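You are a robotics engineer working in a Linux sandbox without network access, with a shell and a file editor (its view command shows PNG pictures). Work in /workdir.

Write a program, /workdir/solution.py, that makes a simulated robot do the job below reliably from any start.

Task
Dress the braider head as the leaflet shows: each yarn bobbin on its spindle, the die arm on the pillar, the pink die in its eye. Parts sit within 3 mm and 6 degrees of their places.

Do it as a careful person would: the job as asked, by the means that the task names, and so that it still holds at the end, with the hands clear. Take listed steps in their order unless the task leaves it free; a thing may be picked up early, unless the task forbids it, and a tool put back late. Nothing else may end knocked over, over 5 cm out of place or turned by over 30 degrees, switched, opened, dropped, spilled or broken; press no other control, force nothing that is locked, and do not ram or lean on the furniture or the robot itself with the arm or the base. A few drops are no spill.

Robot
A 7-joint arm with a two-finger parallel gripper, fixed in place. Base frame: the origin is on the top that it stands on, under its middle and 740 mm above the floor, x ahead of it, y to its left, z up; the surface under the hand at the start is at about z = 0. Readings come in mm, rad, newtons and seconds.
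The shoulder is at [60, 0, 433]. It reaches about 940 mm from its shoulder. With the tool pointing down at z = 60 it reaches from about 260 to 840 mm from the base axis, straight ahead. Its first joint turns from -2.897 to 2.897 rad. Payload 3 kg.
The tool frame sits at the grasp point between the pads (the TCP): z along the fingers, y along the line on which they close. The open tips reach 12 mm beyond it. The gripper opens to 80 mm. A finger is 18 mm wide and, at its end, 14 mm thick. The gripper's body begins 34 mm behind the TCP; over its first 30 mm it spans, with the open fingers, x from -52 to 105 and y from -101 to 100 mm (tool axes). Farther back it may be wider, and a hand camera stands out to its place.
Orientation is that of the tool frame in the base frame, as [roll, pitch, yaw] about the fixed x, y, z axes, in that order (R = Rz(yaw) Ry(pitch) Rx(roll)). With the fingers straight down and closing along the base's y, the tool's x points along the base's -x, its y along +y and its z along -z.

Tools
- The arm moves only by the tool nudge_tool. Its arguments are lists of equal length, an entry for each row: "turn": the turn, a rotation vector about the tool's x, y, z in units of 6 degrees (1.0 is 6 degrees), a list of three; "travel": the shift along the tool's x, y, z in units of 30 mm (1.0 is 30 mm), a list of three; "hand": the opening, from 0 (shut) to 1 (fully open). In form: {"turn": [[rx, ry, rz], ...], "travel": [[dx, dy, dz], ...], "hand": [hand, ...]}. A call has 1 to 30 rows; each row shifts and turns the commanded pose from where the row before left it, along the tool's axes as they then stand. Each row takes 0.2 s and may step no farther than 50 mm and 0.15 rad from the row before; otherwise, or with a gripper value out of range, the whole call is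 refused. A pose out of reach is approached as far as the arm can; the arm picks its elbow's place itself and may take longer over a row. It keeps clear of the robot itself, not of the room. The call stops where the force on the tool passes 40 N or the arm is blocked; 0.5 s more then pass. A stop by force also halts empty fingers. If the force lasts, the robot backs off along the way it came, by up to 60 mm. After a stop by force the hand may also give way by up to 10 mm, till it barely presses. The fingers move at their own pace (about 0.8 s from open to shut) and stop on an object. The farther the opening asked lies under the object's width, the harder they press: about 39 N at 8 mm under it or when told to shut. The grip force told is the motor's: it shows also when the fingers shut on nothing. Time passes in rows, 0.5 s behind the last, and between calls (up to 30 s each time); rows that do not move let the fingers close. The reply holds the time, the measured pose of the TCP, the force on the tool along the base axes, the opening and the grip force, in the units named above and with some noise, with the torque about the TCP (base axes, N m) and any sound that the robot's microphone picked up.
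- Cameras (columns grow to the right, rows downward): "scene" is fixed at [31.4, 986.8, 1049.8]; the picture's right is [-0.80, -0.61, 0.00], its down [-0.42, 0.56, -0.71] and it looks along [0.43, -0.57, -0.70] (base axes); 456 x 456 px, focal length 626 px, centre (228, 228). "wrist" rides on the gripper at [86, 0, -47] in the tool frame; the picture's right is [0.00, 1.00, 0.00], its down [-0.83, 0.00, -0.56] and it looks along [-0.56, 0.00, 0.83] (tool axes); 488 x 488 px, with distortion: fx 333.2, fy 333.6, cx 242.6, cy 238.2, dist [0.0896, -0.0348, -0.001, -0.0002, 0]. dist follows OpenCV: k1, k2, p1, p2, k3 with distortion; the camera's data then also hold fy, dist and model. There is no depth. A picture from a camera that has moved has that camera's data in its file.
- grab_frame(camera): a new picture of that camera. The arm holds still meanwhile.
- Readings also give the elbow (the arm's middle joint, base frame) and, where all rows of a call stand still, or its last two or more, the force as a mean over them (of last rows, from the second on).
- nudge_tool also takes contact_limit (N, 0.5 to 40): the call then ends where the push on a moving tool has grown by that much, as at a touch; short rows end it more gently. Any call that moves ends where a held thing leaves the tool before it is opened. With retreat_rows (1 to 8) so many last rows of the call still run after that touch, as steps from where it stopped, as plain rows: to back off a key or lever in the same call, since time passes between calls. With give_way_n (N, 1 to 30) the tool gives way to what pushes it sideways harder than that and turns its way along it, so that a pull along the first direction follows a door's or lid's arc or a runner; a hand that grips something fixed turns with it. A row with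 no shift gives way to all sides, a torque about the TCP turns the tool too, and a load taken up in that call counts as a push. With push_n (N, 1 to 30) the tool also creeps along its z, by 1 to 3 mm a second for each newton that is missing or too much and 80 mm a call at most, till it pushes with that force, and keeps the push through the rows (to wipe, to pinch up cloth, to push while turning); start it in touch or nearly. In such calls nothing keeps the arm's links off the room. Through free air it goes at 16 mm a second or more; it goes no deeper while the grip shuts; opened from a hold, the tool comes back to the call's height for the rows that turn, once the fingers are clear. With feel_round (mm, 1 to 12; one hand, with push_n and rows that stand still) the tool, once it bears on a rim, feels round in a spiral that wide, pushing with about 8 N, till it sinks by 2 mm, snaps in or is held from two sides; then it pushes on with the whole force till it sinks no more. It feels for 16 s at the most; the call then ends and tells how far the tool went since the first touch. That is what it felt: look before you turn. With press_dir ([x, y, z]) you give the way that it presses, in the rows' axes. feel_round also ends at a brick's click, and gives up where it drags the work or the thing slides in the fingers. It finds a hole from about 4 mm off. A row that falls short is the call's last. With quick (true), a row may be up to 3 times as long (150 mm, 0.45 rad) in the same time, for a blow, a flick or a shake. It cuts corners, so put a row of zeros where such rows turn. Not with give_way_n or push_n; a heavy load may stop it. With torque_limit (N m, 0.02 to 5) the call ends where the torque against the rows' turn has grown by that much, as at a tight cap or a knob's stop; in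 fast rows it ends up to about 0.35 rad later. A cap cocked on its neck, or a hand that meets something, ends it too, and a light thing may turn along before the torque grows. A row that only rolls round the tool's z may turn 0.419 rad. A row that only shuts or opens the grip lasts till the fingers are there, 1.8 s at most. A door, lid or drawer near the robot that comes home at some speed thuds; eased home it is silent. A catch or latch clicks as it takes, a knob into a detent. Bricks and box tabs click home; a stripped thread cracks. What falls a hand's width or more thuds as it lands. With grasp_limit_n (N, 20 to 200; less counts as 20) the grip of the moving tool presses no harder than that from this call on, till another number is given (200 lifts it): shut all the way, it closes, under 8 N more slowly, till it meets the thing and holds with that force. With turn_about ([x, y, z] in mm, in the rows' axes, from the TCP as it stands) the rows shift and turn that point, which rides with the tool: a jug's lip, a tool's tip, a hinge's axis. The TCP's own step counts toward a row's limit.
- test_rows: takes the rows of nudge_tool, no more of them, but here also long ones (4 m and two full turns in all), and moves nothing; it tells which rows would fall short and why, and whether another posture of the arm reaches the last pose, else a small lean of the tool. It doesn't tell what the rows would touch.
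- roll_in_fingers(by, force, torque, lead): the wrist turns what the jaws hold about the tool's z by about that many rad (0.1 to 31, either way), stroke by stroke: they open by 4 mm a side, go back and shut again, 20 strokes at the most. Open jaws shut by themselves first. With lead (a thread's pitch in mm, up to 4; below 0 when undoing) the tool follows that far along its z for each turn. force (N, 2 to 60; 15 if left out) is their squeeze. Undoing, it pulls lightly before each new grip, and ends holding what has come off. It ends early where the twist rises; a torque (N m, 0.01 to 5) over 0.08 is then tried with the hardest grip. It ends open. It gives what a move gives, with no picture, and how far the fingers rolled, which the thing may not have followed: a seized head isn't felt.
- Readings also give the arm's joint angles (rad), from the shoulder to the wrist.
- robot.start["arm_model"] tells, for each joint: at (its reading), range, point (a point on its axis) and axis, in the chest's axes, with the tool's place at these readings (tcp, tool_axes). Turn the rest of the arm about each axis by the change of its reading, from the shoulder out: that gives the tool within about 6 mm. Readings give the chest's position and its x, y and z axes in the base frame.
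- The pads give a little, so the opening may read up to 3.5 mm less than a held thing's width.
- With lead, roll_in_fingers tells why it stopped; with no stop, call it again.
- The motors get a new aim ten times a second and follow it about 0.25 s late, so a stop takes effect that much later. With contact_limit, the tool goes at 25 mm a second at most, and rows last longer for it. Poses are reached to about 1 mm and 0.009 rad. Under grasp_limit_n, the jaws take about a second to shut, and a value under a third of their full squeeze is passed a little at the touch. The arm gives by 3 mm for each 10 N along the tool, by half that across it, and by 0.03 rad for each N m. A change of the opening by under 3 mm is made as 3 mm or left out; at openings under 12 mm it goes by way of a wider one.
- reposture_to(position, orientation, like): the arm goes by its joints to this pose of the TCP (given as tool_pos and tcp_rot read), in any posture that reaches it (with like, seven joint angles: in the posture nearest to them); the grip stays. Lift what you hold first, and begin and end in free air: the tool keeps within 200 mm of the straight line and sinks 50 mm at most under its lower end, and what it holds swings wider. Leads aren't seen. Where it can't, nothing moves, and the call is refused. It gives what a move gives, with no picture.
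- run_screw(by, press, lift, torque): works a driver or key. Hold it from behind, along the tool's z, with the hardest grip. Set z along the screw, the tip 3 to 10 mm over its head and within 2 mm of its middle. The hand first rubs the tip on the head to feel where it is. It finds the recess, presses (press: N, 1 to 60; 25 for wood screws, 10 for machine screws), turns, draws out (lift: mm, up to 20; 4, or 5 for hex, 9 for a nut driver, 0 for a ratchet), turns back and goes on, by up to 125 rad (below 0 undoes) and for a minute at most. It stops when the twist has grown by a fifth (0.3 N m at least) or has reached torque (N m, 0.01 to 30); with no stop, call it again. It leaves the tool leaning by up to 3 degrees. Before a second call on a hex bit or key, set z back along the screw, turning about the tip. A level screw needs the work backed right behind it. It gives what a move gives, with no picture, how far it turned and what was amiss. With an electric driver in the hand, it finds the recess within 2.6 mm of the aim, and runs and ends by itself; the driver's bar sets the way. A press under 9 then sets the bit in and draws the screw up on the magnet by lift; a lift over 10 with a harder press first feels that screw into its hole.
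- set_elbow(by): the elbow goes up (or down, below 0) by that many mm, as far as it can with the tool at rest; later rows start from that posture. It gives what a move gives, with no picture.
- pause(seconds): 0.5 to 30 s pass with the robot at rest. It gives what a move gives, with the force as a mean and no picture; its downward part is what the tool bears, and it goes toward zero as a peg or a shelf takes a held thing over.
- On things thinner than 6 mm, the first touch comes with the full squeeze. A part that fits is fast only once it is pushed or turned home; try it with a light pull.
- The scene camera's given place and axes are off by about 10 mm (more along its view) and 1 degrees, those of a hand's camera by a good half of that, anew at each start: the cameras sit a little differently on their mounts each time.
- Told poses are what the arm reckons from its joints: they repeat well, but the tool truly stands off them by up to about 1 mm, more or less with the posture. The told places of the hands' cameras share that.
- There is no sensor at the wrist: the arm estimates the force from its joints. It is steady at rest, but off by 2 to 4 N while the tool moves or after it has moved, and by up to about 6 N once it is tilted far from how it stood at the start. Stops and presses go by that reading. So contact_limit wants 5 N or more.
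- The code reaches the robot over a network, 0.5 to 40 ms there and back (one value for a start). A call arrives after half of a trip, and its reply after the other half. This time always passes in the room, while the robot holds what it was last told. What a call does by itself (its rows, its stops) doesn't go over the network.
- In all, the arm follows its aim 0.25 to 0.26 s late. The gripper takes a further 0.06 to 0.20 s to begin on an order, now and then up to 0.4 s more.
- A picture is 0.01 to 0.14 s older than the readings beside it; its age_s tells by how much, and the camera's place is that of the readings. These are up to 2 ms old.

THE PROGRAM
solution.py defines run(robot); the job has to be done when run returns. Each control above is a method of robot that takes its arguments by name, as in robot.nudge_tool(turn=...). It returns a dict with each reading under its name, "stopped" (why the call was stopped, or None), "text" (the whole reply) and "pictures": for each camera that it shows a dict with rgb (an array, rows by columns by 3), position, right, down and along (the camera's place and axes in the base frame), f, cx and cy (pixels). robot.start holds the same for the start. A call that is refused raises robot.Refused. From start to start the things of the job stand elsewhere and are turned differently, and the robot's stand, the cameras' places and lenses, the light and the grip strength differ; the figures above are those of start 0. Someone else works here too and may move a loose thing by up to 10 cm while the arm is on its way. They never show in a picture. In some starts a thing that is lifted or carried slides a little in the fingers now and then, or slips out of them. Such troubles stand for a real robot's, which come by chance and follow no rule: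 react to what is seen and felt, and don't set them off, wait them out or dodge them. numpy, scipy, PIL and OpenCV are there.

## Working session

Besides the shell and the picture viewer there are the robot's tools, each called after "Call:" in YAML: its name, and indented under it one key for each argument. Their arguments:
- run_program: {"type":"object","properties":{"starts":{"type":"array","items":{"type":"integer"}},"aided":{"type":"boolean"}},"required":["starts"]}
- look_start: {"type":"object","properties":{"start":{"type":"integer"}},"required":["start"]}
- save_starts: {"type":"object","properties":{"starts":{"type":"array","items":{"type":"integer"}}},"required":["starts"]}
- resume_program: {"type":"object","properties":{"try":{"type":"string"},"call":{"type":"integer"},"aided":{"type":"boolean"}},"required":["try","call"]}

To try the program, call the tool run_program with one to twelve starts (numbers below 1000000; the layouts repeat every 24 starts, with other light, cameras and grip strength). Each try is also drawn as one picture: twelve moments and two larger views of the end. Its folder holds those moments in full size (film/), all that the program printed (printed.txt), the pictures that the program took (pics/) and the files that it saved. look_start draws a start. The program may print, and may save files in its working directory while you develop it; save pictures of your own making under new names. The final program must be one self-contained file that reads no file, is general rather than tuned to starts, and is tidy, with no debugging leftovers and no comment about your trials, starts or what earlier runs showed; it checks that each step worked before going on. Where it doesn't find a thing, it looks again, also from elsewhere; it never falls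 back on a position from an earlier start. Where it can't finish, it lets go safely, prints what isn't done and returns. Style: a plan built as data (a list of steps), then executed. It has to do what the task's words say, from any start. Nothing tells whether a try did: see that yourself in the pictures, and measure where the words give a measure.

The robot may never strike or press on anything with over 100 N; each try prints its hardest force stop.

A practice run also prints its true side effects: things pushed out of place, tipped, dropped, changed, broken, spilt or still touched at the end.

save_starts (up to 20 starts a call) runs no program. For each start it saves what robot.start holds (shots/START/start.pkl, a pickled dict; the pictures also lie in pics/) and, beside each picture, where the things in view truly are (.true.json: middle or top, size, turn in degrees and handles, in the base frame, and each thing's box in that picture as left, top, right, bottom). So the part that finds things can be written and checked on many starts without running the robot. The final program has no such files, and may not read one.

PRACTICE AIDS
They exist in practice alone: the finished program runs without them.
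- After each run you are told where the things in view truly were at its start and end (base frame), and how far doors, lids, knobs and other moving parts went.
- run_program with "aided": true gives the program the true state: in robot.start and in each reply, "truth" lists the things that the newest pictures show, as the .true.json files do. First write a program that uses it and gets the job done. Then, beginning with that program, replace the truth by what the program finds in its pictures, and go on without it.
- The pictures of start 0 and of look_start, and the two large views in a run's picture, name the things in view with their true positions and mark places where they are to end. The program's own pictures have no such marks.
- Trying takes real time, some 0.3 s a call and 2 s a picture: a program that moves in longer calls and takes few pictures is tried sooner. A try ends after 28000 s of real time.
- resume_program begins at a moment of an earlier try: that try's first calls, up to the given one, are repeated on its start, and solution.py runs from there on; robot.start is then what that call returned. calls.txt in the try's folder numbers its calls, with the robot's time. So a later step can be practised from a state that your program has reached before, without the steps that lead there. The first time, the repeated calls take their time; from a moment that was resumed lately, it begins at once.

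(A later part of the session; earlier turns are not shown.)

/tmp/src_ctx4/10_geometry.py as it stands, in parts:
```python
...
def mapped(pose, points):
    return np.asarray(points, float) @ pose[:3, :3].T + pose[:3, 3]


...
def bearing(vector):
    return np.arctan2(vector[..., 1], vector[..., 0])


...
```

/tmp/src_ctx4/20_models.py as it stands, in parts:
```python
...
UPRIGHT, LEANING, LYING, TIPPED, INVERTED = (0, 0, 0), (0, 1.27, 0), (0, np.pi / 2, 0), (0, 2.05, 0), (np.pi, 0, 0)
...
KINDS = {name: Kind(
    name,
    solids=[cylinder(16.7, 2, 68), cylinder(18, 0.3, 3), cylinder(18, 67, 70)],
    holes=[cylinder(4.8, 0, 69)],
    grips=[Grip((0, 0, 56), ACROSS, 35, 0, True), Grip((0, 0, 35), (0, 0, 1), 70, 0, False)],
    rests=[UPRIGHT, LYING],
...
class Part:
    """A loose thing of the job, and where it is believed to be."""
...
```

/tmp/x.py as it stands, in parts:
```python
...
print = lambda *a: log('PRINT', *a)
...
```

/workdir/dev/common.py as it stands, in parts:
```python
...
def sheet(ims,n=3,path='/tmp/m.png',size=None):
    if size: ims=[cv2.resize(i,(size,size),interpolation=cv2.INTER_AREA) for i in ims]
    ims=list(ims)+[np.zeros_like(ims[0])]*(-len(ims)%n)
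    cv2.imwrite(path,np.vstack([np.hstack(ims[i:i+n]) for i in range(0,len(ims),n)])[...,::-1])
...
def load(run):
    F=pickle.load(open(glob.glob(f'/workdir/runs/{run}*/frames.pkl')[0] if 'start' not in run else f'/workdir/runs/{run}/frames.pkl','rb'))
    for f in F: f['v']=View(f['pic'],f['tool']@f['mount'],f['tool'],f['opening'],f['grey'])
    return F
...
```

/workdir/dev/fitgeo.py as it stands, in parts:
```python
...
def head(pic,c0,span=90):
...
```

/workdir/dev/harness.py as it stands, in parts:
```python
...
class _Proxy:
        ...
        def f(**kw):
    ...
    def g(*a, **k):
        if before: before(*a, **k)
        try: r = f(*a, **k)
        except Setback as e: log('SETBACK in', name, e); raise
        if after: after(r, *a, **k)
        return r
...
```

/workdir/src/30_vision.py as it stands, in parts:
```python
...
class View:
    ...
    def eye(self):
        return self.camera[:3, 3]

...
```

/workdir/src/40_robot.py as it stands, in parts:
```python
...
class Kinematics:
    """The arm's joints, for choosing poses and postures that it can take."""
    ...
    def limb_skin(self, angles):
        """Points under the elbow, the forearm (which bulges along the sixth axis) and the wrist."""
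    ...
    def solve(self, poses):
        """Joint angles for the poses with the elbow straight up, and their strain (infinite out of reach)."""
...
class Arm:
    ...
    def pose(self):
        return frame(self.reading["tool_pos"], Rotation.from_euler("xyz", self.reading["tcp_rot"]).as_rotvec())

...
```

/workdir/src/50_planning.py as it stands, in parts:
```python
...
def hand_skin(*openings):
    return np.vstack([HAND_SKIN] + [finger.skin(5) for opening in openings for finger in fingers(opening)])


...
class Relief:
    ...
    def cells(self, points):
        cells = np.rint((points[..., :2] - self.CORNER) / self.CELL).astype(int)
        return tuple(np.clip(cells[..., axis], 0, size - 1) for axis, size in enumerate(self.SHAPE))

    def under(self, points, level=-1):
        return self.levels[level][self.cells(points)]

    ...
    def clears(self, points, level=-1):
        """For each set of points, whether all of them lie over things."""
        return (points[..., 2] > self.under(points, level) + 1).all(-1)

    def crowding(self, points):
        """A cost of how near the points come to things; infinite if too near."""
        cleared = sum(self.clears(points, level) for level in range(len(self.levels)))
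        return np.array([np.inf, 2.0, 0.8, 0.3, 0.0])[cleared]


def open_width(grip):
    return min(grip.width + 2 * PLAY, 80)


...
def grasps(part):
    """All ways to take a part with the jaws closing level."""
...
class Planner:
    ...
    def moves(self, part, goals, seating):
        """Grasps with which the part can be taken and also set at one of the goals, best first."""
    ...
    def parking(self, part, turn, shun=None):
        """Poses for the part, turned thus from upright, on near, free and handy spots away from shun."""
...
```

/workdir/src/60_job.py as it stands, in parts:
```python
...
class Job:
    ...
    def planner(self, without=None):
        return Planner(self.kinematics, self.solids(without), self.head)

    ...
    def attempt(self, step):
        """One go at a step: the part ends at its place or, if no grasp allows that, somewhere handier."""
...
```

Call:
run_program:
  starts: [24,30,31,33]
  aided: true

```text
start 24: the program ran to its end; ended at 1278 s after 747 calls; force stops 0; side effects: none; picture: runs/021_start24/film.png
truly, at the start (base frame, mm): yarn bobbin middle [905.0, 156.0, 35.0], turned -1.0 degrees; yarn bobbin middle [638.0, 104.0, 35.0], turned 150.0 degrees; yarn bobbin middle [605.0, 218.0, 35.0], turned 27.0 degrees; yarn bobbin middle [725.0, 329.0, 35.0], turned -136.0 degrees; yarn bobbin middle [492.0, 325.0, 35.0], turned -171.0 degrees; yarn bobbin middle [778.0, 147.0, 35.0], turned -34.0 degrees; yarn bobbin middle [592.0, 291.0, 35.0], turned -97.0 degrees; yarn bobbin middle [277.0, 328.0, 35.0], turned -95.0 degrees; die arm middle [309.0, -48.0, 12.0], turned -8.0 degrees; braiding die middle [201.0, 175.0, 14.0], turned 7.0 degrees; thickness gauge middle [290.0, -570.0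, 155.0], turned 0.0 degrees; braider leaflet middle [740.0, -83.0, 133.0], turned 170.0 degrees
truly, at the end (base frame, mm): yarn bobbin middle [329.0, 128.0, 81.0], turned 74.0 degrees; yarn bobbin middle [492.0, 129.0, 81.0], turned 59.0 degrees; yarn bobbin middle [443.0, 81.0, 81.0], turned 21.0 degrees; yarn bobbin middle [444.0, 243.0, 81.0], turned -135.0 degrees; yarn bobbin middle [662.0, 203.0, 18.0], turned 82.0 degrees; yarn bobbin middle [376.0, 81.0, 81.0], turned -32.0 degrees; yarn bobbin middle [376.0, 243.0, 81.0], turned -137.0 degrees; yarn bobbin middle [329.0, 196.0, 81.0], turned -108.0 degrees; die arm middle [309.0, -48.0, 12.0], turned -8.0 degrees; braiding die middle [201.0, 175.0, 14.0], turned 7.0 degrees; braider leaflet middle [740.0, -83.0, 133.0], turned 170.0 degrees
red bobbin t90@254:ok1
blue bobbin t90@200:ok2
white bobbin toss failed the arm fell short of its ai:ok1
white bobbin toss failed the arm fell short of its ai:ok1
white bobbin t90@343:ok1
white bobbin t90@219:ok1

start 30: the program ran to its end; ended at 1300 s after 737 calls; force stops 0; side effects: none; picture: runs/021_start30/film.png
truly, at the start (base frame, mm): yarn bobbin middle [599.0, 336.0, 35.0], turned 117.0 degrees; yarn bobbin middle [806.0, 259.0, 35.0], turned 13.0 degrees; yarn bobbin middle [358.0, 76.0, 35.0], turned 1.0 degrees; yarn bobbin middle [836.0, 339.0, 35.0], turned -171.0 degrees; yarn bobbin middle [295.0, 170.0, 35.0], turned 101.0 degrees; yarn bobbin middle [652.0, 155.0, 35.0], turned 135.0 degrees; yarn bobbin middle [707.0, 354.0, 35.0], turned -22.0 degrees; yarn bobbin middle [308.0, 256.0, 35.0], turned -7.0 degrees; die arm middle [390.0, 377.0, 12.0], turned -65.0 degrees; braiding die middle [256.0,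 308.0, 14.0], turned -7.0 degrees
truly, at the end (base frame, mm): 
red bobbin t90@347:ok2
red bobbin t?@505:ok1
blue bobbin t?@505:ok2
white bobbin t?@505:ok2
white bobbin t?@505:ok1
white bobbin t?@505:FAIL10

start 31: the program ran to its end; ended at 742 s after 475 calls; force stops 0; side effects: none; picture: runs/021_start31/film.png
truly, at the start (base frame, mm): yarn bobbin middle [416.0, 428.0, 35.0], turned 130.0 degrees; yarn bobbin middle [846.0, 338.0, 35.0], turned 32.0 degrees; yarn bobbin middle [319.0, 448.0, 35.0], turned 37.0 degrees; yarn bobbin middle [598.0, 200.0, 35.0], turned 92.0 degrees; yarn bobbin middle [34.0, 319.0, 35.0], turned 61.0 degrees; yarn bobbin middle [514.0, 415.0, 35.0], turned -159.0 degrees; yarn bobbin middle [591.0, 434.0, 35.0], turned -66.0 degrees; yarn bobbin middle [219.0, 459.0, 35.0], turned -67.0 degrees; die arm middle [190.0, 336.0, 12.0], turned 62.0 degrees; braiding die middle [243.0, 222.0, 14.0], turned -178.0 degrees
truly, at the end (base frame, mm): yarn bobbin middle [329.0, 228.0, 81.0], turned 101.0 degrees; yarn bobbin middle [846.0, 338.0, 35.0], turned 32.0 degrees; yarn bobbin middle [289.0, 346.0, 18.0], turned 169.0 degrees; yarn bobbin middle [598.0, 200.0, 35.0], turned 92.0 degrees; yarn bobbin middle [492.0, 295.0, 81.0], turned -49.0 degrees; yarn bobbin middle [514.0, 415.0, 35.0], turned -159.0 degrees; yarn bobbin middle [591.0, 434.0, 35.0], turned -66.0 degrees; yarn bobbin middle [589.0, 352.0, 35.0], turned -95.0 degrees; die arm middle [711.0, 287.0, 12.0], turned 32.0 degrees; braiding die middle [679.0, 203.0, 14.0], turned 152.0 degrees
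red bobbin t90@293:ok1
red bobbin t90@220:ok1
blue bobbin t84@147:FAIL10

start 33: the program ran to its end; ended at 1727 s after 1018 calls; force stops 0; side effects: none; picture: runs/021_start33/film.png
truly, at the start (base frame, mm): yarn bobbin middle [496.0, 135.0, 35.0], turned 144.0 degrees; yarn bobbin middle [595.0, 103.0, 35.0], turned 62.0 degrees; yarn bobbin middle [325.0, -3.0, 35.0], turned -80.0 degrees; yarn bobbin middle [914.0, 116.0, 35.0], turned -175.0 degrees; yarn bobbin middle [251.0, 119.0, 35.0], turned 152.0 degrees; yarn bobbin middle [807.0, -48.0, 35.0], turned -165.0 degrees; yarn bobbin middle [705.0, 34.0, 35.0], turned -130.0 degrees; yarn bobbin middle [314.0, -99.0, 35.0], turned -67.0 degrees; die arm middle [229.0, -153.0, 12.0], turned 12.0 degrees; braiding die middle [360.0, 123.0, 14.0], turned -16.0 degrees
truly, at the end (base frame, mm): yarn bobbin middle [429.0, -72.0, 81.0], turned 9.0 degrees; yarn bobbin middle [543.0, 43.0, 81.0], turned 1.0 degrees; yarn bobbin middle [476.0, 43.0, 81.0], turned 47.0 degrees; yarn bobbin middle [476.0, -119.0, 81.0], turned -112.0 degrees; yarn bobbin middle [592.0, -4.0, 81.0], turned -116.0 degrees; yarn bobbin middle [429.0, -5.0, 81.0], turned 84.0 degrees; yarn bobbin middle [543.0, -120.0, 81.0], turned -158.0 degrees; yarn bobbin middle [592.0, -72.0, 81.0], turned 87.0 degrees; die arm middle [229.0, -153.0, 12.0], turned 12.0 degrees; braiding die middle [360.0, 123.0, 14.0], turned -16.0 degrees; braider leaflet middle [663.0, -352.0, 133.0], turned 177.0 degrees
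red bobbin t90@191:ok1
red bobbin t90@290:ok2
blue bobbin t90@253:ok4
white bobbin t90@286:ok3
white bobbin t?@512:ok1
white bobbin toss failed stopped in row 19: the held :ok1
white bobbin t90@203:ok3
```

```bash
cd /workdir; cat dev/ev.sh; for s in 24 30 31 33; do echo == $s; grep -n "PRINT\|DROP\|blocked\|CRASH" runs/021_start$s/log.txt | cut -c1-170 | sed "s/'name'.*'centre'/c/" ; done; tail -5 runs/021_start24/log.txt | cut -c1-300
```

```text
#!/bin/bash
# ev.sh run nth-drop n : events only
awk -v k="$2" '/^DROP/{n++} n>=k' /workdir/runs/$1/log.txt | grep -E "^DROP|^STEP|^PRINT|noticed|hold |fit q|^REVIEW|CRASH|moves [0-9]|push_n" | awk '/moves/{n++; last=$0; next} {if(n) print last, "x" n; n=0; print}' | sed -E "s/STEP Step.*place='([^']*)'.*/STEP \1/; s/ +/ /g; s/moved \[[^]]*\] //; s/'//g; s/(DROP.{0,12}).*centre: (\[[^]]*\]).*tilt: ([0-9]+).*/\1 \2 t\3/; s/hold .* NOW/hold/; s/trueyaw.*//; s/truetilt /T/" | grep -v "fit q=0.[0-3]" | awk "/^REVIEW/{r=1} /^STEP/{r=0} !r" | uniq | cut -c1-${4:-110} | head -${3:-60}
== 24
125:DROP red bobbin {c: [661.0, 204.0, 18.0], 'size': [35.0, 35.0, 70.0], 'yaw': 79.0, 'tilt': 90, 'foot_top_z': [-6.0, 41.0]}
190:PRINT Setback at the spindle 6: the red bobbin cannot be reached
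246:PRINT Setback at the spindle 6: the red bobbin cannot be reached
302:PRINT Setback at the spindle 6: the red bobbin cannot be reached
358:PRINT Setback at the spindle 6: the red bobbin cannot be reached
414:PRINT Setback at the spindle 6: the red bobbin cannot be reached
470:PRINT Setback at the spindle 6: the red bobbin cannot be reached
526:PRINT Setback at the spindle 6: the red bobbin cannot be reached
582:PRINT Setback at the spindle 6: the red bobbin cannot be reached
638:PRINT Setback at the spindle 6: the red bobbin cannot be reached
694:PRINT Setback at the spindle 6: the red bobbin cannot be reached
788:DROP blue bobbin {c: [548.0, 307.0, 18.0], 'size': [35.0, 35.0, 70.0], 'yaw': 17.0, 'tilt': 90, 'foot_top_z': [-5.0, 40.0]}
1300:DROP white bobbin {c: [748.0, 100.0, 18.0], 'size': [35.0, 35.0, 70.0], 'yaw': 20.0, 'tilt': 90, 'foot_top_z': [-7.0, 43.0]}
1389:DROP white bobbin {c: [606.0, 260.0, 18.0], 'size': [35.0, 35.0, 70.0], 'yaw': 84.0, 'tilt': 90, 'foot_top_z': [-4.0, 40.0]}
== 30
123:DROP red bobbin {c: [792.0, 115.0, 18.0], 'size': [35.0, 35.0, 70.0], 'yaw': -68.0, 'tilt': 90, 'foot_top_z': [-1.0, 37.0]}
312:DROP red bobbin {'centre': array([0., 0., 0.]), 'tilt': '?'}
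405:DROP blue bobbin {'centre': array([0., 0., 0.]), 'tilt': '?'}
626:DROP white bobbin {'centre': array([0., 0., 0.]), 'tilt': '?'}
814:DROP white bobbin {'centre': array([0., 0., 0.]), 'tilt': '?'}
908:DROP white bobbin {'centre': array([0., 0., 0.]), 'tilt': '?'}
920:PRINT Setback at the spindle 5: the white bobbin cannot be reached
971:PRINT Setback at the spindle 5: the white bobbin cannot be reached
1022:PRINT Setback at the spindle 5: the white bobbin cannot be reached
1073:PRINT Setback at the spindle 5: the white bobbin cannot be reached
1124:PRINT Setback at the spindle 5: the white bobbin cannot be reached
1175:PRINT Setback at the spindle 5: the white bobbin cannot be reached
1226:PRINT Setback at the spindle 5: the white bobbin cannot be reached
1277:PRINT Setback at the spindle 5: the white bobbin cannot be reached
1328:PRINT Setback at the spindle 5: the white bobbin cannot be reached
1379:PRINT Setback at the spindle 5: the white bobbin cannot be reached
== 31
115:DROP red bobbin {c: [693.0, 190.0, 18.0], 'size': [35.0, 35.0, 70.0], 'yaw': -38.0, 'tilt': 90, 'foot_top_z': [-1.0, 36.0]}
167:PRINT Setback at the spindle 6: stopped in row 6: the held thing left the tool; the commanded pose is now the measured one
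267:DROP red bobbin {c: [629.0, 269.0, 18.0], 'size': [35.0, 35.0, 70.0], 'yaw': 176.0, 'tilt': 90, 'foot_top_z': [-3.0, 39.0]}
357:DROP blue bobbin {c: [287.0, 343.0, 21.0], 'size': [35.0, 35.0, 70.0], 'yaw': 172.0, 'tilt': 84, 'foot_top_z': [-1.0, 43.0]}
491:PRINT Setback at the spindle 4: the blue bobbin cannot be reached
542:PRINT Setback at the spindle 4: the blue bobbin cannot be reached
593:PRINT Setback at the spindle 4: the blue bobbin cannot be reached
644:PRINT Setback at the spindle 4: the blue bobbin cannot be reached
695:PRINT Setback at the spindle 4: the blue bobbin cannot be reached
746:PRINT Setback at the spindle 4: the blue bobbin cannot be reached
797:PRINT Setback at the spindle 4: the blue bobbin cannot be reached
== 33
123:DROP red bobbin {c: [700.0, -15.0, 18.0], 'size': [35.0, 35.0, 70.0], 'yaw': 80.0, 'tilt': 90, 'foot_top_z': [-5.0, 41.0]}
307:PRINT Setback at the spindle 6: stopped in row 6: the held thing left the tool; the commanded pose is now the measured one
452:PRINT Setback at the spindle 6: stopped in row 8: the held thing left the tool; the commanded pose is now the measured one
609:PRINT Setback at the spindle 6: stopped in row 10: the held thing left the tool; the commanded pose is now the measured one
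708:DROP red bobbin {c: [780.0, -145.0, 18.0], 'size': [35.0, 35.0, 70.0], 'yaw': -108.0, 'tilt': 90, 'foot_top_z': [-7.0, 42.0]}
894:DROP blue bobbin {c: [756.0, -99.0, 18.0], 'size': [35.0, 35.0, 70.0], 'yaw': -100.0, 'tilt': 90, 'foot_top_z': [-3.0, 38.0]}
997:PRINT Setback at the spindle 4: the blue bobbin is no longer where it was
1219:PRINT Setback at the spindle 1: stopped in row 9: the held thing left the tool; the commanded pose is now the measured one
1318:DROP white bobbin {c: [796.0, -23.0, 18.0], 'size': [35.0, 35.0, 70.0], 'yaw': -42.0, 'tilt': 90, 'foot_top_z': [-1.0, 36.0]}
1605:DROP white bobbin {'centre': array([0., 0., 0.]), 'tilt': '?'}
1786:DROP white bobbin {c: [686.0, 63.0, 18.0], 'size': [35.0, 35.0, 70.0], 'yaw': -118.0, 'tilt': 90, 'foot_top_z': [-3.0, 38.0]}
1804:PRINT Setback at the spindle 7: stopped in row 13: the held thing left the tool; the commanded pose is now the measured one
    745 nudge 2  t=1276 [490.3 128.4 101.6] F [-2.2 -3.5  2.5] o 57.4 0.3 q [-0.4  1.1  0.6  1.6 -0.1  1.6 -2.6]  
    746 nudge 7  t=1278 [489.8 129.2 161.9] F [-3.6 -3.1  2.4] o 57.4 0.2 q [-0.5  1.   0.7  1.7 -0.1  1.7 -2.6]  
  picture 146
  fit q=0.75 moved [ 0.5  0.1 -0.3] white bobbin [492.  128.7  80.3] tilt 0.4 ERR [ 0.  -0.3 -0.7] truetilt 0 trueyaw 59.0
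cpu 137.729616994 calls 747
```

```bash
cd /workdir; sed -n 134,192p runs/021_start24/log.txt | cut -c1-200 | uniq -c | head -50; sed -n 440,492p runs/021_start31/log.txt | cut -c1-200 | uniq -c| head -30;  sed -n 921,971p runs/021_start30/log.txt | cut -c1-200 | uniq -c| head -30
```

```text
      1     109 nudge 10  t=176 [904.5 154.9 116.3] F [1.2 0.6 0.4] o 56.7 0.1 q [-0.   1.4  0.4  1.   0.   0.2 -0.6]  
      1   picture 24
      1   fit q=0.89 moved [ 0.8 -0.2 -0.1] red bobbin [904.9 155.6  34.8] tilt 0.2 ERR [-0.1 -0.4 -0.2] truetilt 0 trueyaw -1.0
      1     111 nudge 5  t=178 [905.  155.2 108.7] F [ 1.5  2.  -0.5] o 56.7 0.0 q [-0.   1.4  0.4  1.   0.   0.2 -0.6]  
      1     112 nudge 14 {'contact_limit': 10} t=181 [904.9 155.2  56.2] F [ 2.7  1.2 -0.7] o 56.7 0.1 q [ 0.   1.6  0.4  0.7  0.   0.3 -0.6]  
      1     113 nudge 1  t=183 [905.1 155.6  55.9] F [ 1.6  0.9 -1.2] o 34.4 25.2 q [ 0.   1.6  0.4  0.7  0.   0.3 -0.7]  
      1     114 nudge 2  t=184 [905.1 155.5  55.9] F [ 1.6  0.9 -1. ] o 34.4 25.0 q [ 0.   1.6  0.4  0.7  0.   0.3 -0.7]  
      1   picture 25
      1     116 nudge 25  t=189 [615.7  75.1 252.8] F [3.5 1.3 0.5] o 34.4 24.7 q [-1.2  0.8  1.2  2.4 -0.2  0.1 -1. ]  
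      1     117 nudge 25  t=195 [328.9 127.8 192.4] F [ 0.4 -3.1  1.3] o 34.4 25.1 q [-1.6  0.8  1.3  3.  -0.6  0.4 -1.6]  
      1   picture 26
      1   fit q=0.71 moved [0.  0.1 0.4] red bobbin [905.6 155.9  34.9] tilt 0.2 ERR [127.6   8.9  -0.1] truetilt 0 trueyaw -34.0
      1   fit q=0.74 moved [ 1.3  0.8 -0.4] red bobbin [906.9 156.5  34.2] tilt 1.6 ERR [128.9   9.5  -0.8] truetilt 0 trueyaw -34.0
      1   fit q=0.73 moved [ 0.2 -0.7  0.4] red bobbin [328.9 127.5 171.8] tilt 0.2 ERR [-0.1 -0.5 -0.2] truetilt 1 trueyaw 75.0
      1   fit q=0.74 moved [-0.3  1.2 -0.7] red bobbin [328.4 129.4 170.7] tilt 0.9 ERR [-0.6  1.4 -1.3] truetilt 1 trueyaw 75.0
      1   fit q=0.72 moved [ 0.   0.1 -0.1] red bobbin [905.  155.6  35.3] tilt 0.6 ERR [127.    8.6   0.3] truetilt 0 trueyaw -34.0
      1   hold [35.8  0.  43.5] [  36.4 -136.   -13.2] NOW red bobbin [328.8 128.1 171. ] tilt 0.4 ERR [-0.2  0.1 -1. ] truetilt 1 trueyaw 75.0
      1     119 nudge 4  t=196 [329.  127.8 187.2] F [-0.2 -2.1  2.1] o 34.4 25.2 q [-1.6  0.8  1.2  3.  -0.6  0.4 -1.6]  
      1     120 nudge 11 {'contact_limit': 8} t=199 [328.9 127.5 171. ] F [-0.3 -1.4  2.6] o 34.4 25.3 q [-1.5  0.8  1.1  2.9 -0.6  0.3 -1.6]  
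      1     121 nudge 16 {'contact_limit': 8} t=202 [328.6 128.4 105.4] F [ 0.2 -0.7  1.5] o 34.4 25.5 q [-1.2  0.9  0.8  2.9 -0.6  0.1 -1.6]  
      1     122 nudge 7 {'contact_limit': 8} t=204 [328.3 128.  101.8] F [ 1.2 -1.7  1.3] o 34.4 25.0 q [-1.2  0.9  0.8  2.8 -0.7  0.1 -1.6] stopped in row 5: the force on the tool changed by as much as was a
      1     123 nudge 1  t=205 [328.3 127.9 101.7] F [ 1.  -1.7  1.8] o 57.4 0.1 q [-1.2  0.9  0.8  2.8 -0.7  0.1 -1.6]  
      1     124 nudge 2  t=206 [328.4 127.9 101.7] F [ 1.  -1.6  1.8] o 57.4 0.1 q [-1.2  0.9  0.8  2.8 -0.7  0.1 -1.6]  
      1     125 nudge 7  t=208 [329.  127.8 161.9] F [ 0.4 -0.3  0.4] o 57.4 0.1 q [-1.5  0.8  1.1  2.9 -0.6  0.3 -1.6]  
      1   picture 27
      1   fit q=0.91 moved [-0.2 -0.1 -0. ] red bobbin [328.8 128.2  80.6] tilt 0.4 ERR [-0.2  0.2 -0.4] truetilt 0 trueyaw 74.0
      1 STEP Step(part='red bobbin', place='spindle 6', needs=())
     11   LIMBS not clear
      1     128 nudge 10  t=211 [402.6 163.5 335.5] F [-1.3 -1.9  0.6] o 57.4 0.2 q [-1.6  0.9  1.8  2.6 -0.2  1.  -1.2]  
      1     129 nudge 1  t=212 [402.6 163.6 335.5] F [-1.3 -1.7  0.7] o 80.0 0.2 q [-1.6  0.9  1.8  2.6 -0.2  1.  -1.2]  
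      1     130 nudge 2  t=213 [402.6 163.6 335.5] F [-1.2 -1.9  0.6] o 80.0 0.0 q [-1.6  0.9  1.8  2.6 -0.2  1.  -1.2]  
      1     131 repos 0  t=217 [697.3 215.1 335. ] F [-1.  -2.2  2. ] o 80.0 0.0 q [ 0.3  0.8  0.   1.  -0.   1.7  0. ]  
      1     132 nudge 4  t=218 [697.3 215.1 334.9] F [-1.2 -2.3  1.9] o 80.0 0.1 q [ 0.3  0.8  0.   1.  -0.   1.7  0. ]  
      1   picture 28
      1   noticed ['blue [592, 291, 35]', 'blue [606, 218, 35]', 'white[277, 328, 35]', 'die[201, 174, 14]', 'white[639, 104, 35]', 'die a[309, -47, 8]', 'white[725, 329, 35]', 'white[779, 147, 35]', 'red b[6
      9   moves 0 []
      2 SETBACK in attempt the red bobbin cannot be reached
      1 PRINT Setback at the spindle 6: the red bobbin cannot be reached
      1 RECOVER
      1     134 repos 0  t=222 [733.8 206.4 335. ] F [-0.8 -1.9  2.2] o 80.0 0.0 q [0.2 1.  0.  0.8 0.2 1.8 0.5]  
      1 STEP Step(part='blue bobbin', place='spindle 4', needs=())
      1     326 repos 0  t=550 [308.4 376.  335.4] F [-1.1  0.5 -1.1] o 80.0 0.0 q [ 0.9  0.1  0.1  2.2 -0.   1.3  0. ]  
      1     327 nudge 4  t=551 [308.6 376.  335.4] F [-1.   1.1 -1.4] o 80.0 0.2 q [ 0.9  0.1  0.1  2.2 -0.   1.3  0. ]  
      1   picture 61
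      1   noticed ['blue [591, 433, 35]', 'white[513, 415, 35]', 'white[598, 200, 35]', 'white[218, 458, 35]', 'white[846, 338, 35]', 'blue [288, 345, 18]', 'die a[710, 287, 8]', 'die[679, 203, 14]']
      4   moves 0 []
      1   moves 1362 ['0.3/0/0/35', '0.4/8/0/35', '0.4/8/0/35']
      1     330 nudge 11  t=559 [217.2 458.5 115.9] F [-1.2  0.2  1.1] o 56.8 0.0 q [ 1.1  0.5  0.1  2.4 -0.3  0.3 -0.4]  
      1   picture 62
      1   fit q=0.69 moved [-0.1  0.6 -0. ] white bobbin [218.3 458.7  35. ] tilt 0.2 ERR [-0.7 -0.3 -0. ] truetilt 0 trueyaw -67.0
      1     332 nudge 5  t=560 [218.  458.8 107.9] F [1.6 0.4 0.3] o 56.8 0.1 q [ 1.1  0.5  0.1  2.4 -0.2  0.2 -0.4]  
      1     333 nudge 14 {'contact_limit': 10} t=564 [218.2 458.8  56.2] F [1.3 0.2 0.5] o 56.8 0.0 q [ 1.1  0.7  0.1  2.3 -0.3  0.2 -0.3]  
      1     334 nudge 1  t=565 [218.2 458.9  56.2] F [1.1 0.3 0.6] o 34.4 27.8 q [ 1.1  0.7  0.1  2.3 -0.3  0.2 -0.3]  
      1     335 nudge 2  t=566 [218.2 458.9  56.2] F [1.2 0.4 0.7] o 34.4 27.8 q [ 1.1  0.7  0.1  2.3 -0.3  0.2 -0.3]  
      1   picture 63
      1     337 nudge 30  t=572 [589.2 352.3 130.6] F [-0.9 -0.8  0.2] o 34.4 28.3 q [ 0.6  0.7  0.   1.9 -0.   0.6 -0.7]  
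      1   picture 64
      2   fit q=0.68 moved [-0.4  1.   0.1] white bobbin [217.8 459.7  35.1] tilt 1.2 ERR [-71.2 113.7  17.1] truetilt 90 trueyaw 169.0
      2   fit q=0.71 moved [-0.  -0.2  0.1] white bobbin [589.3 353.  109.6] tilt 1.1 ERR [-0.7  1.  -0.4] truetilt 0 trueyaw -94.0
      1   fit q=0.66 moved [-0.1  0.1 -0.1] white bobbin [217.8 459.7  35.1] tilt 1.2 ERR [-71.2 113.7  17.1] truetilt 90 trueyaw 169.0
      1   hold [ 0.3 -0.1 56.2] [ 143.1 -109.2   -0.3] NOW white bobbin [589.3 352.1 109.4] tilt 0.3 ERR [-0.7  0.1 -0.6] truetilt 0 trueyaw -94.0
      1     339 nudge 4  t=574 [589.  352.6 130.7] F [-0.9 -0.8  0.3] o 34.4 28.1 q [ 0.6  0.7  0.   1.9 -0.   0.6 -0.7]  
      1     340 nudge 17 {'contact_limit': 8} t=578 [589.  352.9  63.5] F [ 0.2 -0.4  0.5] o 34.4 27.9 q [ 0.6  0.9  0.   1.8 -0.1  0.5 -0.7]  
      1     341 nudge 7 {'contact_limit': 8} t=580 [589.2 352.8  56.3] F [-0.6 -0.2  0.9] o 34.4 27.4 q [ 0.6  0.9  0.   1.8 -0.1  0.5 -0.7]  
      1     342 nudge 1  t=581 [589.  352.6  55.8] F [-0.3  1.8  0.9] o 57.6 0.1 q [ 0.6  0.9  0.   1.8 -0.1  0.5 -0.7]  
      1     343 nudge 2  t=582 [589.  352.6  55.8] F [-0.3  1.7  0.9] o 57.6 0.0 q [ 0.6  0.9  0.   1.8 -0.1  0.5 -0.7]  
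      1     344 nudge 7  t=584 [588.4 352.1 115. ] F [ 0.8  0.4 -0.2] o 57.6 0.1 q [ 0.5  0.8  0.   1.8 -0.1  0.6 -0.7]  
      1 RECOVER
      1     346 nudge 9  t=586 [589.1 352.6 335.1] F [0.4 0.9 0.3] o 57.6 0.0 q [ 0.5  0.4  0.1  1.8 -0.   0.9 -0.7]  
      1     347 nudge 1  t=587 [589.1 352.7 335.1] F [0.5 0.8 0.2] o 80.0 0.0 q [ 0.5  0.4  0.1  1.8 -0.   0.9 -0.7]  
      1 RECOVER
      1     563 repos 0  t=1059 [752.6  20.1 334.8] F [-1.2  0.1 -1.7] o 80.1 0.1 q [ 0.   1.  -0.   0.8 -0.   1.8 -0. ]  
      1     564 nudge 4  t=1061 [752.6  20.2 334.8] F [-1.2  0.  -1.6] o 80.1 0.0 q [ 0.   1.  -0.   0.8 -0.   1.8 -0. ]  
      1   picture 104
      1   noticed ['die[254, 307, 14]', 'die a[387, 375, 8]', 'white[749, 31, 18]']
      1     566 repos 0  t=1065 [448.2 302.4 334.8] F [-0.2  1.5 -0.5] o 80.1 0.1 q [ 0.5 -0.   0.1  2.4  0.   0.8  1. ]  
      1     567 nudge 4  t=1066 [448.5 302.5 334.9] F [ 0.1  1.5 -0.5] o 80.1 0.1 q [ 0.5 -0.   0.1  2.4  0.   0.8  1. ]  
      1     568 nudge 5  t=1068 [449.1 302.6 279.9] F [-0.5  0.1 -0.4] o 80.1 0.1 q [ 0.5  0.1  0.1  2.4 -0.   0.7  1. ]  
      1   picture 105
      1   fit q=0.24 moved [-0.3 -0.2 -1.5] white bobbin [492.1 291.9  78.6] tilt 0.2
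      1   fit q=0.31 moved [-2.   0.4 -2. ] white bobbin [490.4 292.5  85.1] tilt 0.1
      1   fit q=0.19 moved [-2.4  0.5 -2.4] white bobbin [490.  292.6  91.7] tilt 4.4
      1   fit q=0.13 moved [0.5 0.1 1.2] white bobbin [492.9 292.3 102.3] tilt 8.8
      1   fit q=0.10 moved [ 0.5 -0.3  0.8] white bobbin [492.9 291.8 108.9] tilt 3.1
      1   fit q=0.15 moved [1.  0.5 0.9] white bobbin [493.4 292.6 116. ] tilt 2.0
      1   fit q=0.16 moved [ 0.2  1.5 -0.6] white bobbin [492.6 293.6 121.5] tilt 1.7
      1   fit q=0.09 moved [1.  0.6 0.9] white bobbin [493.4 292.7 130. ] tilt 5.0
      1   fit q=0.12 moved [-0.1 -1.1  0.4] white bobbin [492.3 291.  136.5] tilt 5.0
      1   fit q=0.13 moved [-1.1 -1.1 -0.5] white bobbin [491.3 291.  142.6] tilt 1.8
      1   fit q=0.11 moved [-0.8 -0.1 -0.8] white bobbin [491.6 292.  149.3] tilt 3.5
      1   fit q=0.09 moved [-1.1 -1.  -0.9] white bobbin [491.3 291.1 156.2] tilt 2.4
      1     571 nudge 5  t=1070 [448.6 302.2 335.1] F [ 0.8  1.5 -2.5] o 80.1 0.1 q [ 0.5 -0.   0.2  2.4  0.   0.8  1. ]  
      1     572 repos 0  t=1073 [483.6 248.2 334.5] F [ 1.1  1.5 -1.2] o 80.1 0.1 q [ 0.5 -0.   0.1  2.4  0.   0.8 -0.8]  
      1     573 nudge 4  t=1074 [483.6 248.2 334.6] F [ 1.1  1.4 -1.3] o 80.1 0.1 q [ 0.5 -0.   0.1  2.4  0.   0.8 -0.8]  
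      1     574 nudge 5  t=1076 [483.6 248.4 280.4] F [-0.2  1.  -0.9] o 80.1 0.2 q [ 0.5  0.1  0.1  2.4 -0.   0.7 -0.7]  
      1   picture 106
      1   fit q=0.16 moved [-0.  -0.2 -1.8] white bobbin [492.4 291.9  78.3] tilt 0.1
      1   fit q=0.23 moved [ 0.6 -1.2 -1. ] white bobbin [493.  290.9  86.1] tilt 3.7
      1   fit q=0.18 moved [-0.6 -3.  -3. ] white bobbin [491.8 289.1  91.1] tilt 2.8
      1   fit q=0.00 moved [0. 0. 0.] white bobbin [492.4 292.1 101.1] tilt 0.0
```

```bash
cd /workdir; cat > dev/offline.py <<'P'
exec(open('/workdir/dev/common.py').read())
class J(Job):
    def __init__(s): pass
def offline(run,index):
    model,MV=pickle.load(open(f'/workdir/runs/{run}/moves.pkl','rb'))
    F=pickle.load(open(f'/workdir/runs/{run}/frames.pkl','rb')); f=F[index]; del F
    j=J(); j.kinematics=Kinematics({'arm_model':model,'chest position':[-0.1,0,433.3],'chest axes':np.eye(3)})
    j.head,j.leaflet,j.parts,j.MV,j.f=f['head'],f['leaflet'],[],MV,f
    for n,p,pl in f['parts']:
        q=Part(KINDS[n],p); q.place=pl; j.parts.append(q)
    return j
def mapimg(j,marks=(),lo=(-100,-450),hi=(1000,650)):
    R=j.planner().relief; H=R.levels[0]
    a=R.cells(np.array(lo,float)); b=R.cells(np.array(hi,float))
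    im=np.uint8(np.where(H>0,200-np.minimum(H,180),255))[a[0]:b[0],a[1]:b[1]]
    im=cv2.cvtColor(im,cv2.COLOR_GRAY2RGB)
    for p,c in marks:
        cv2.circle(im,(int((p[1]-lo[1])/2),int((p[0]-lo[0])/2)),3,c,-1)
    return im[::-1,::-1].copy()
P
cat > /tmp/o.py <<'P'
exec(open('dev/offline.py').read())
ims=[]
for run,i,near in (('021_start24',29,(661,204,18)),('021_start31',75,(289,346,18)),('021_start30',105,(749,31,18))):
    j=offline(run,i); part=min(j.parts,key=lambda p:norm(p.middle-near)); P=j.planner(part)
    print(run,'head',j.head[:2,3],np.degrees(bearing(j.head[:3,0])).round(),'part',part.middle,part.pose[:3,2])
    G=P.parking(part,UPRIGHT); print(' parking',len(G),len(P.parking(part,LYING,part.middle)))
    for grip in part.kind.grips:
        o=[g for g in grasps(part) if g.grip is grip]; T=np.array([g.tool for g in o]); a,st=j.kinematics.solve(T)
        limbs=P.relief.clears(j.kinematics.limb_skin(a)); sk=hand_skin(grip.width,open_width(grip))
        hand=np.array([np.isfinite(P.relief.crowding(mapped(t,sk))) for t in T])
        print('  grip',grip.width,len(o),'reach',np.isfinite(st).sum(),'limbs',limbs.sum(),'hand',hand.sum(),'all',(np.isfinite(st)&limbs&hand).sum())
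    ims.append(mapimg(j,[(part.middle,(255,0,0))]+[(Part(part.kind,g).middle,(0,200,0)) for g in G]))
    if run.endswith('24'):
        for m in j.MV:
            if abs(np.array(m[2]['joint angles'])-[-1.5,0.8,1.1,2.9,-0.6,0.3,-1.6]).max()<0.1:
                sk=j.kinematics.limb_skin(np.array([m[2]['joint angles']]))[0]; g=sk[:,2]-P.relief.under(sk); print(g.argmin()//18,sk[g.argmin()],g.min()); break
sheet(ims,2)
P
python3 /tmp/o.py
```

```text
021_start24 head [410.19 162.07] -90.0 part [661.51 203.77  17.97] [-0.98  0.19 -0.  ]
 parking 60 0
  grip 35 52 reach 40 limbs 22 hand 0 all 0
  grip 70 52 reach 38 limbs 28 hand 0 all 0
16 [376.93  65.73 204.28] 80.68463334842903
021_start31 head [409.2  261.81] -90.0 part [288.06 345.14  17.89] [0.19 0.98 0.  ]
 parking 60 60
  grip 35 52 reach 39 limbs 22 hand 0 all 0
  grip 70 52 reach 40 limbs 24 hand 0 all 0
021_start30 head [458.6  210.86] -90.0 part [748.79  30.55  17.91] [ 0.9   0.43 -0.  ]
 parking 60 50
  grip 35 52 reach 26 limbs 34 hand 0 all 0
  grip 70 52 reach 42 limbs 28 hand 0 all 0
```

View /tmp/m.png

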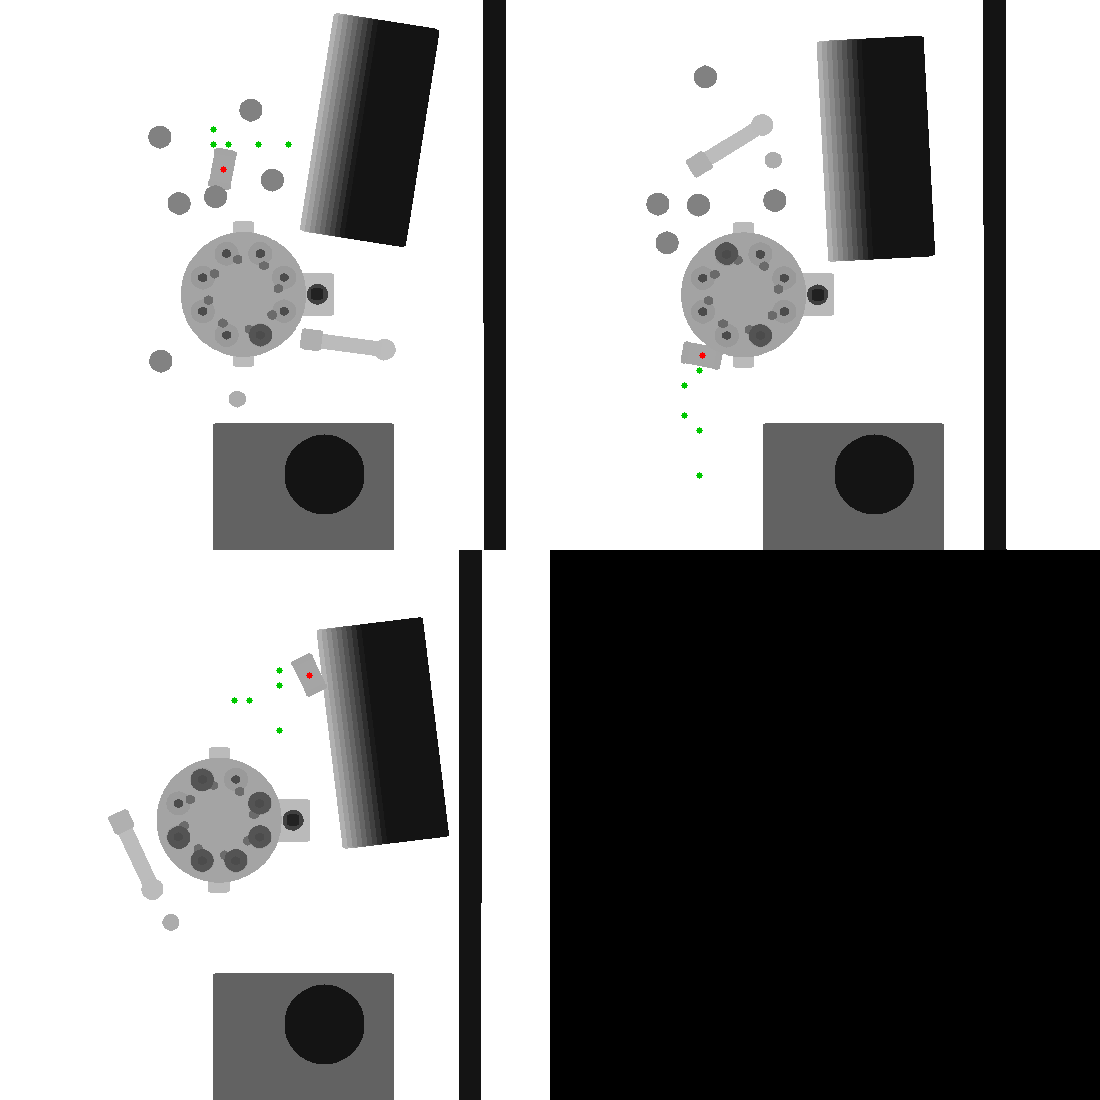

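```bash
cd /workdir; for d in runs/0{08,09,10,11,12,13,14,15,16,17,18,19,20,21}_*; do [ -f $d/log.txt ] || continue; n=$(grep -E "nudge.*left the tool" $d/log.txt | wc -l); c=$(grep -c "  hold " $d/log.txt); m=$(grep -c "SETBACK in attempt.*\(no longer\|does not lie\)" $d/log.txt); echo -n "$(basename $d):$n/$c "; done; echo; grep -hE "nudge.*left the tool" runs/021*/log.txt runs/019*/log.txt runs/011*/log.txt runs/020*/log.txt| cut -c1-150
```

```text
011_start0:0/13 011_start10:0/11 011_start11:1/10 011_start2:0/10 011_start4:1/12 011_start5:0/10 011_start6:0/10 011_start7:3/10 011_start8:0/11 011_start9:0/13 014_start24:0/28 014_start25:0/9 014_start26:0/9 014_start27:4/9 014_start28:0/10 014_start34:2/8 015_start25:0/0 015_start27:0/0 015_start29:0/0 015_start31:0/0 015_start34:0/0 016_start34:4/18 017_start25:0/18 017_start27:1/14 017_start29:2/18 017_start31:0/24 018_start26:0/24 018_start30:0/22 018_start32:0/28 018_start35:0/2 019_start24:0/12 019_start30:0/10 019_start31:0/10 019_start34:2/11 020_start24:0/19 020_start30:0/23 020_start31:1/16 020_start35:0/6 021_start24:0/15 021_start30:0/15 021_start31:1/8 021_start33:6/25 
    135 nudge 23  t=220 [704.5 206.3  96.7] F [-1.7  1.3 -2.3] o 0.0 20.6 q [ 0.4  1.1  0.   1.2 -0.2  1.2 -0.4] stopped in row 6: the held thing left
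    194 nudge 22  t=325 [737.6  53.  101.7] F [-0.3 -1.7  0.6] o 0.0 35.0 q [-0.2  1.2  0.5  1.1 -0.4  1.4 -2.9] stopped in row 6: the held thing left
    253 nudge 22  t=422 [723.   27.3 107.8] F [-2.3 -1.4 -2. ] o 0.0 33.1 q [ 0.   0.8 -0.   1.8 -1.2  0.2 -1.5] stopped in row 8: the held thing left
    312 nudge 30  t=513 [729.9  35.4 105.1] F [-1.1 -0.9  1.4] o 0.0 35.1 q [ 0.   1.  -0.   1.3  0.1  1.1  0.2] stopped in row 10: the held thing lef
    608 nudge 17  t=1015 [754.3 -79.2 138.3] F [-0.7  0.2 -0.1] o 0.0 26.1 q [-0.1  0.9 -0.1  1.6  0.1  0.7  0.4] stopped in row 9: the held thing lef
    858 nudge 19  t=1456 [ 737.3 -142.    94.3] F [-0.5 -0.7 -1.6] o 0.0 34.8 q [ 0.9  1.6 -1.1  1.6  0.6  0.5  0.6] stopped in row 19: the held thing
    949 nudge 23  t=1599 [694.6  18.5  76.6] F [-1.  -0.4  0.5] o 0.0 32.8 q [ 0.   1.  -0.   1.3  0.   1.2  0. ] stopped in row 13: the held thing le
    69 nudge 22  t=111 [481.1 -30.2 133.6] F [-1.4 -1.3 -1.6] o 0.0 16.8 q [-0.2  0.3  0.1  2.6 -0.1  0.2 -0.5] stopped in row 6: the held thing left 
    102 nudge 25  t=151 [428.9 -43.8 136.3] F [-0.9 -1.  -1.6] o 0.0 16.5 q [-0.1  0.3 -0.   2.6 -0.3  0.5 -0.2] stopped in row 9: the held thing left
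    142 nudge 22  t=237 [681.5 128.3 130.8] F [ 1.8  0.9 -0.7] o 0.0 23.9 q [-0.3  0.8  0.5  1.8 -0.6  0.7 -2.8] stopped in row 6: the held thing left
    162 nudge 17  t=271 [674.2 232.2 136.1] F [-1.4  2.7 -1.1] o 0.0 19.7 q [-0.   0.8  0.4  1.7 -0.5  0.7 -2.2] stopped in row 6: the held thing left
    142 nudge 17  t=243 [589.7 419.3 138.8] F [-0.5  2.6 -0.3] o 0.0 32.1 q [ 0.7  0.8  0.   1.7 -0.   0.7  0.1] stopped in row 7: the held thing left
    235 nudge 17  t=389 [513.4 415.2 124.3] F [ 0.1  0.8 -2.9] o 0.0 31.2 q [ 0.3  0.8  0.5  1.9 -0.6  0.6 -2.6] stopped in row 5: the held thing left
    255 nudge 17  t=420 [511.4 414.8 136.6] F [-0.6  1.7 -2.2] o 0.0 33.9 q [ 0.2  0.7  0.5  1.9 -0.6  0.6 -2.5] stopped in row 6: the held thing left
    350 nudge 21  t=616 [697.8 356.2 107.8] F [-1.7 -0.9  1.1] o 0.0 22.0 q [ 0.7  1.1 -0.1  1.3 -0.9  0.9 -1. ] stopped in row 7: the held thing left
```

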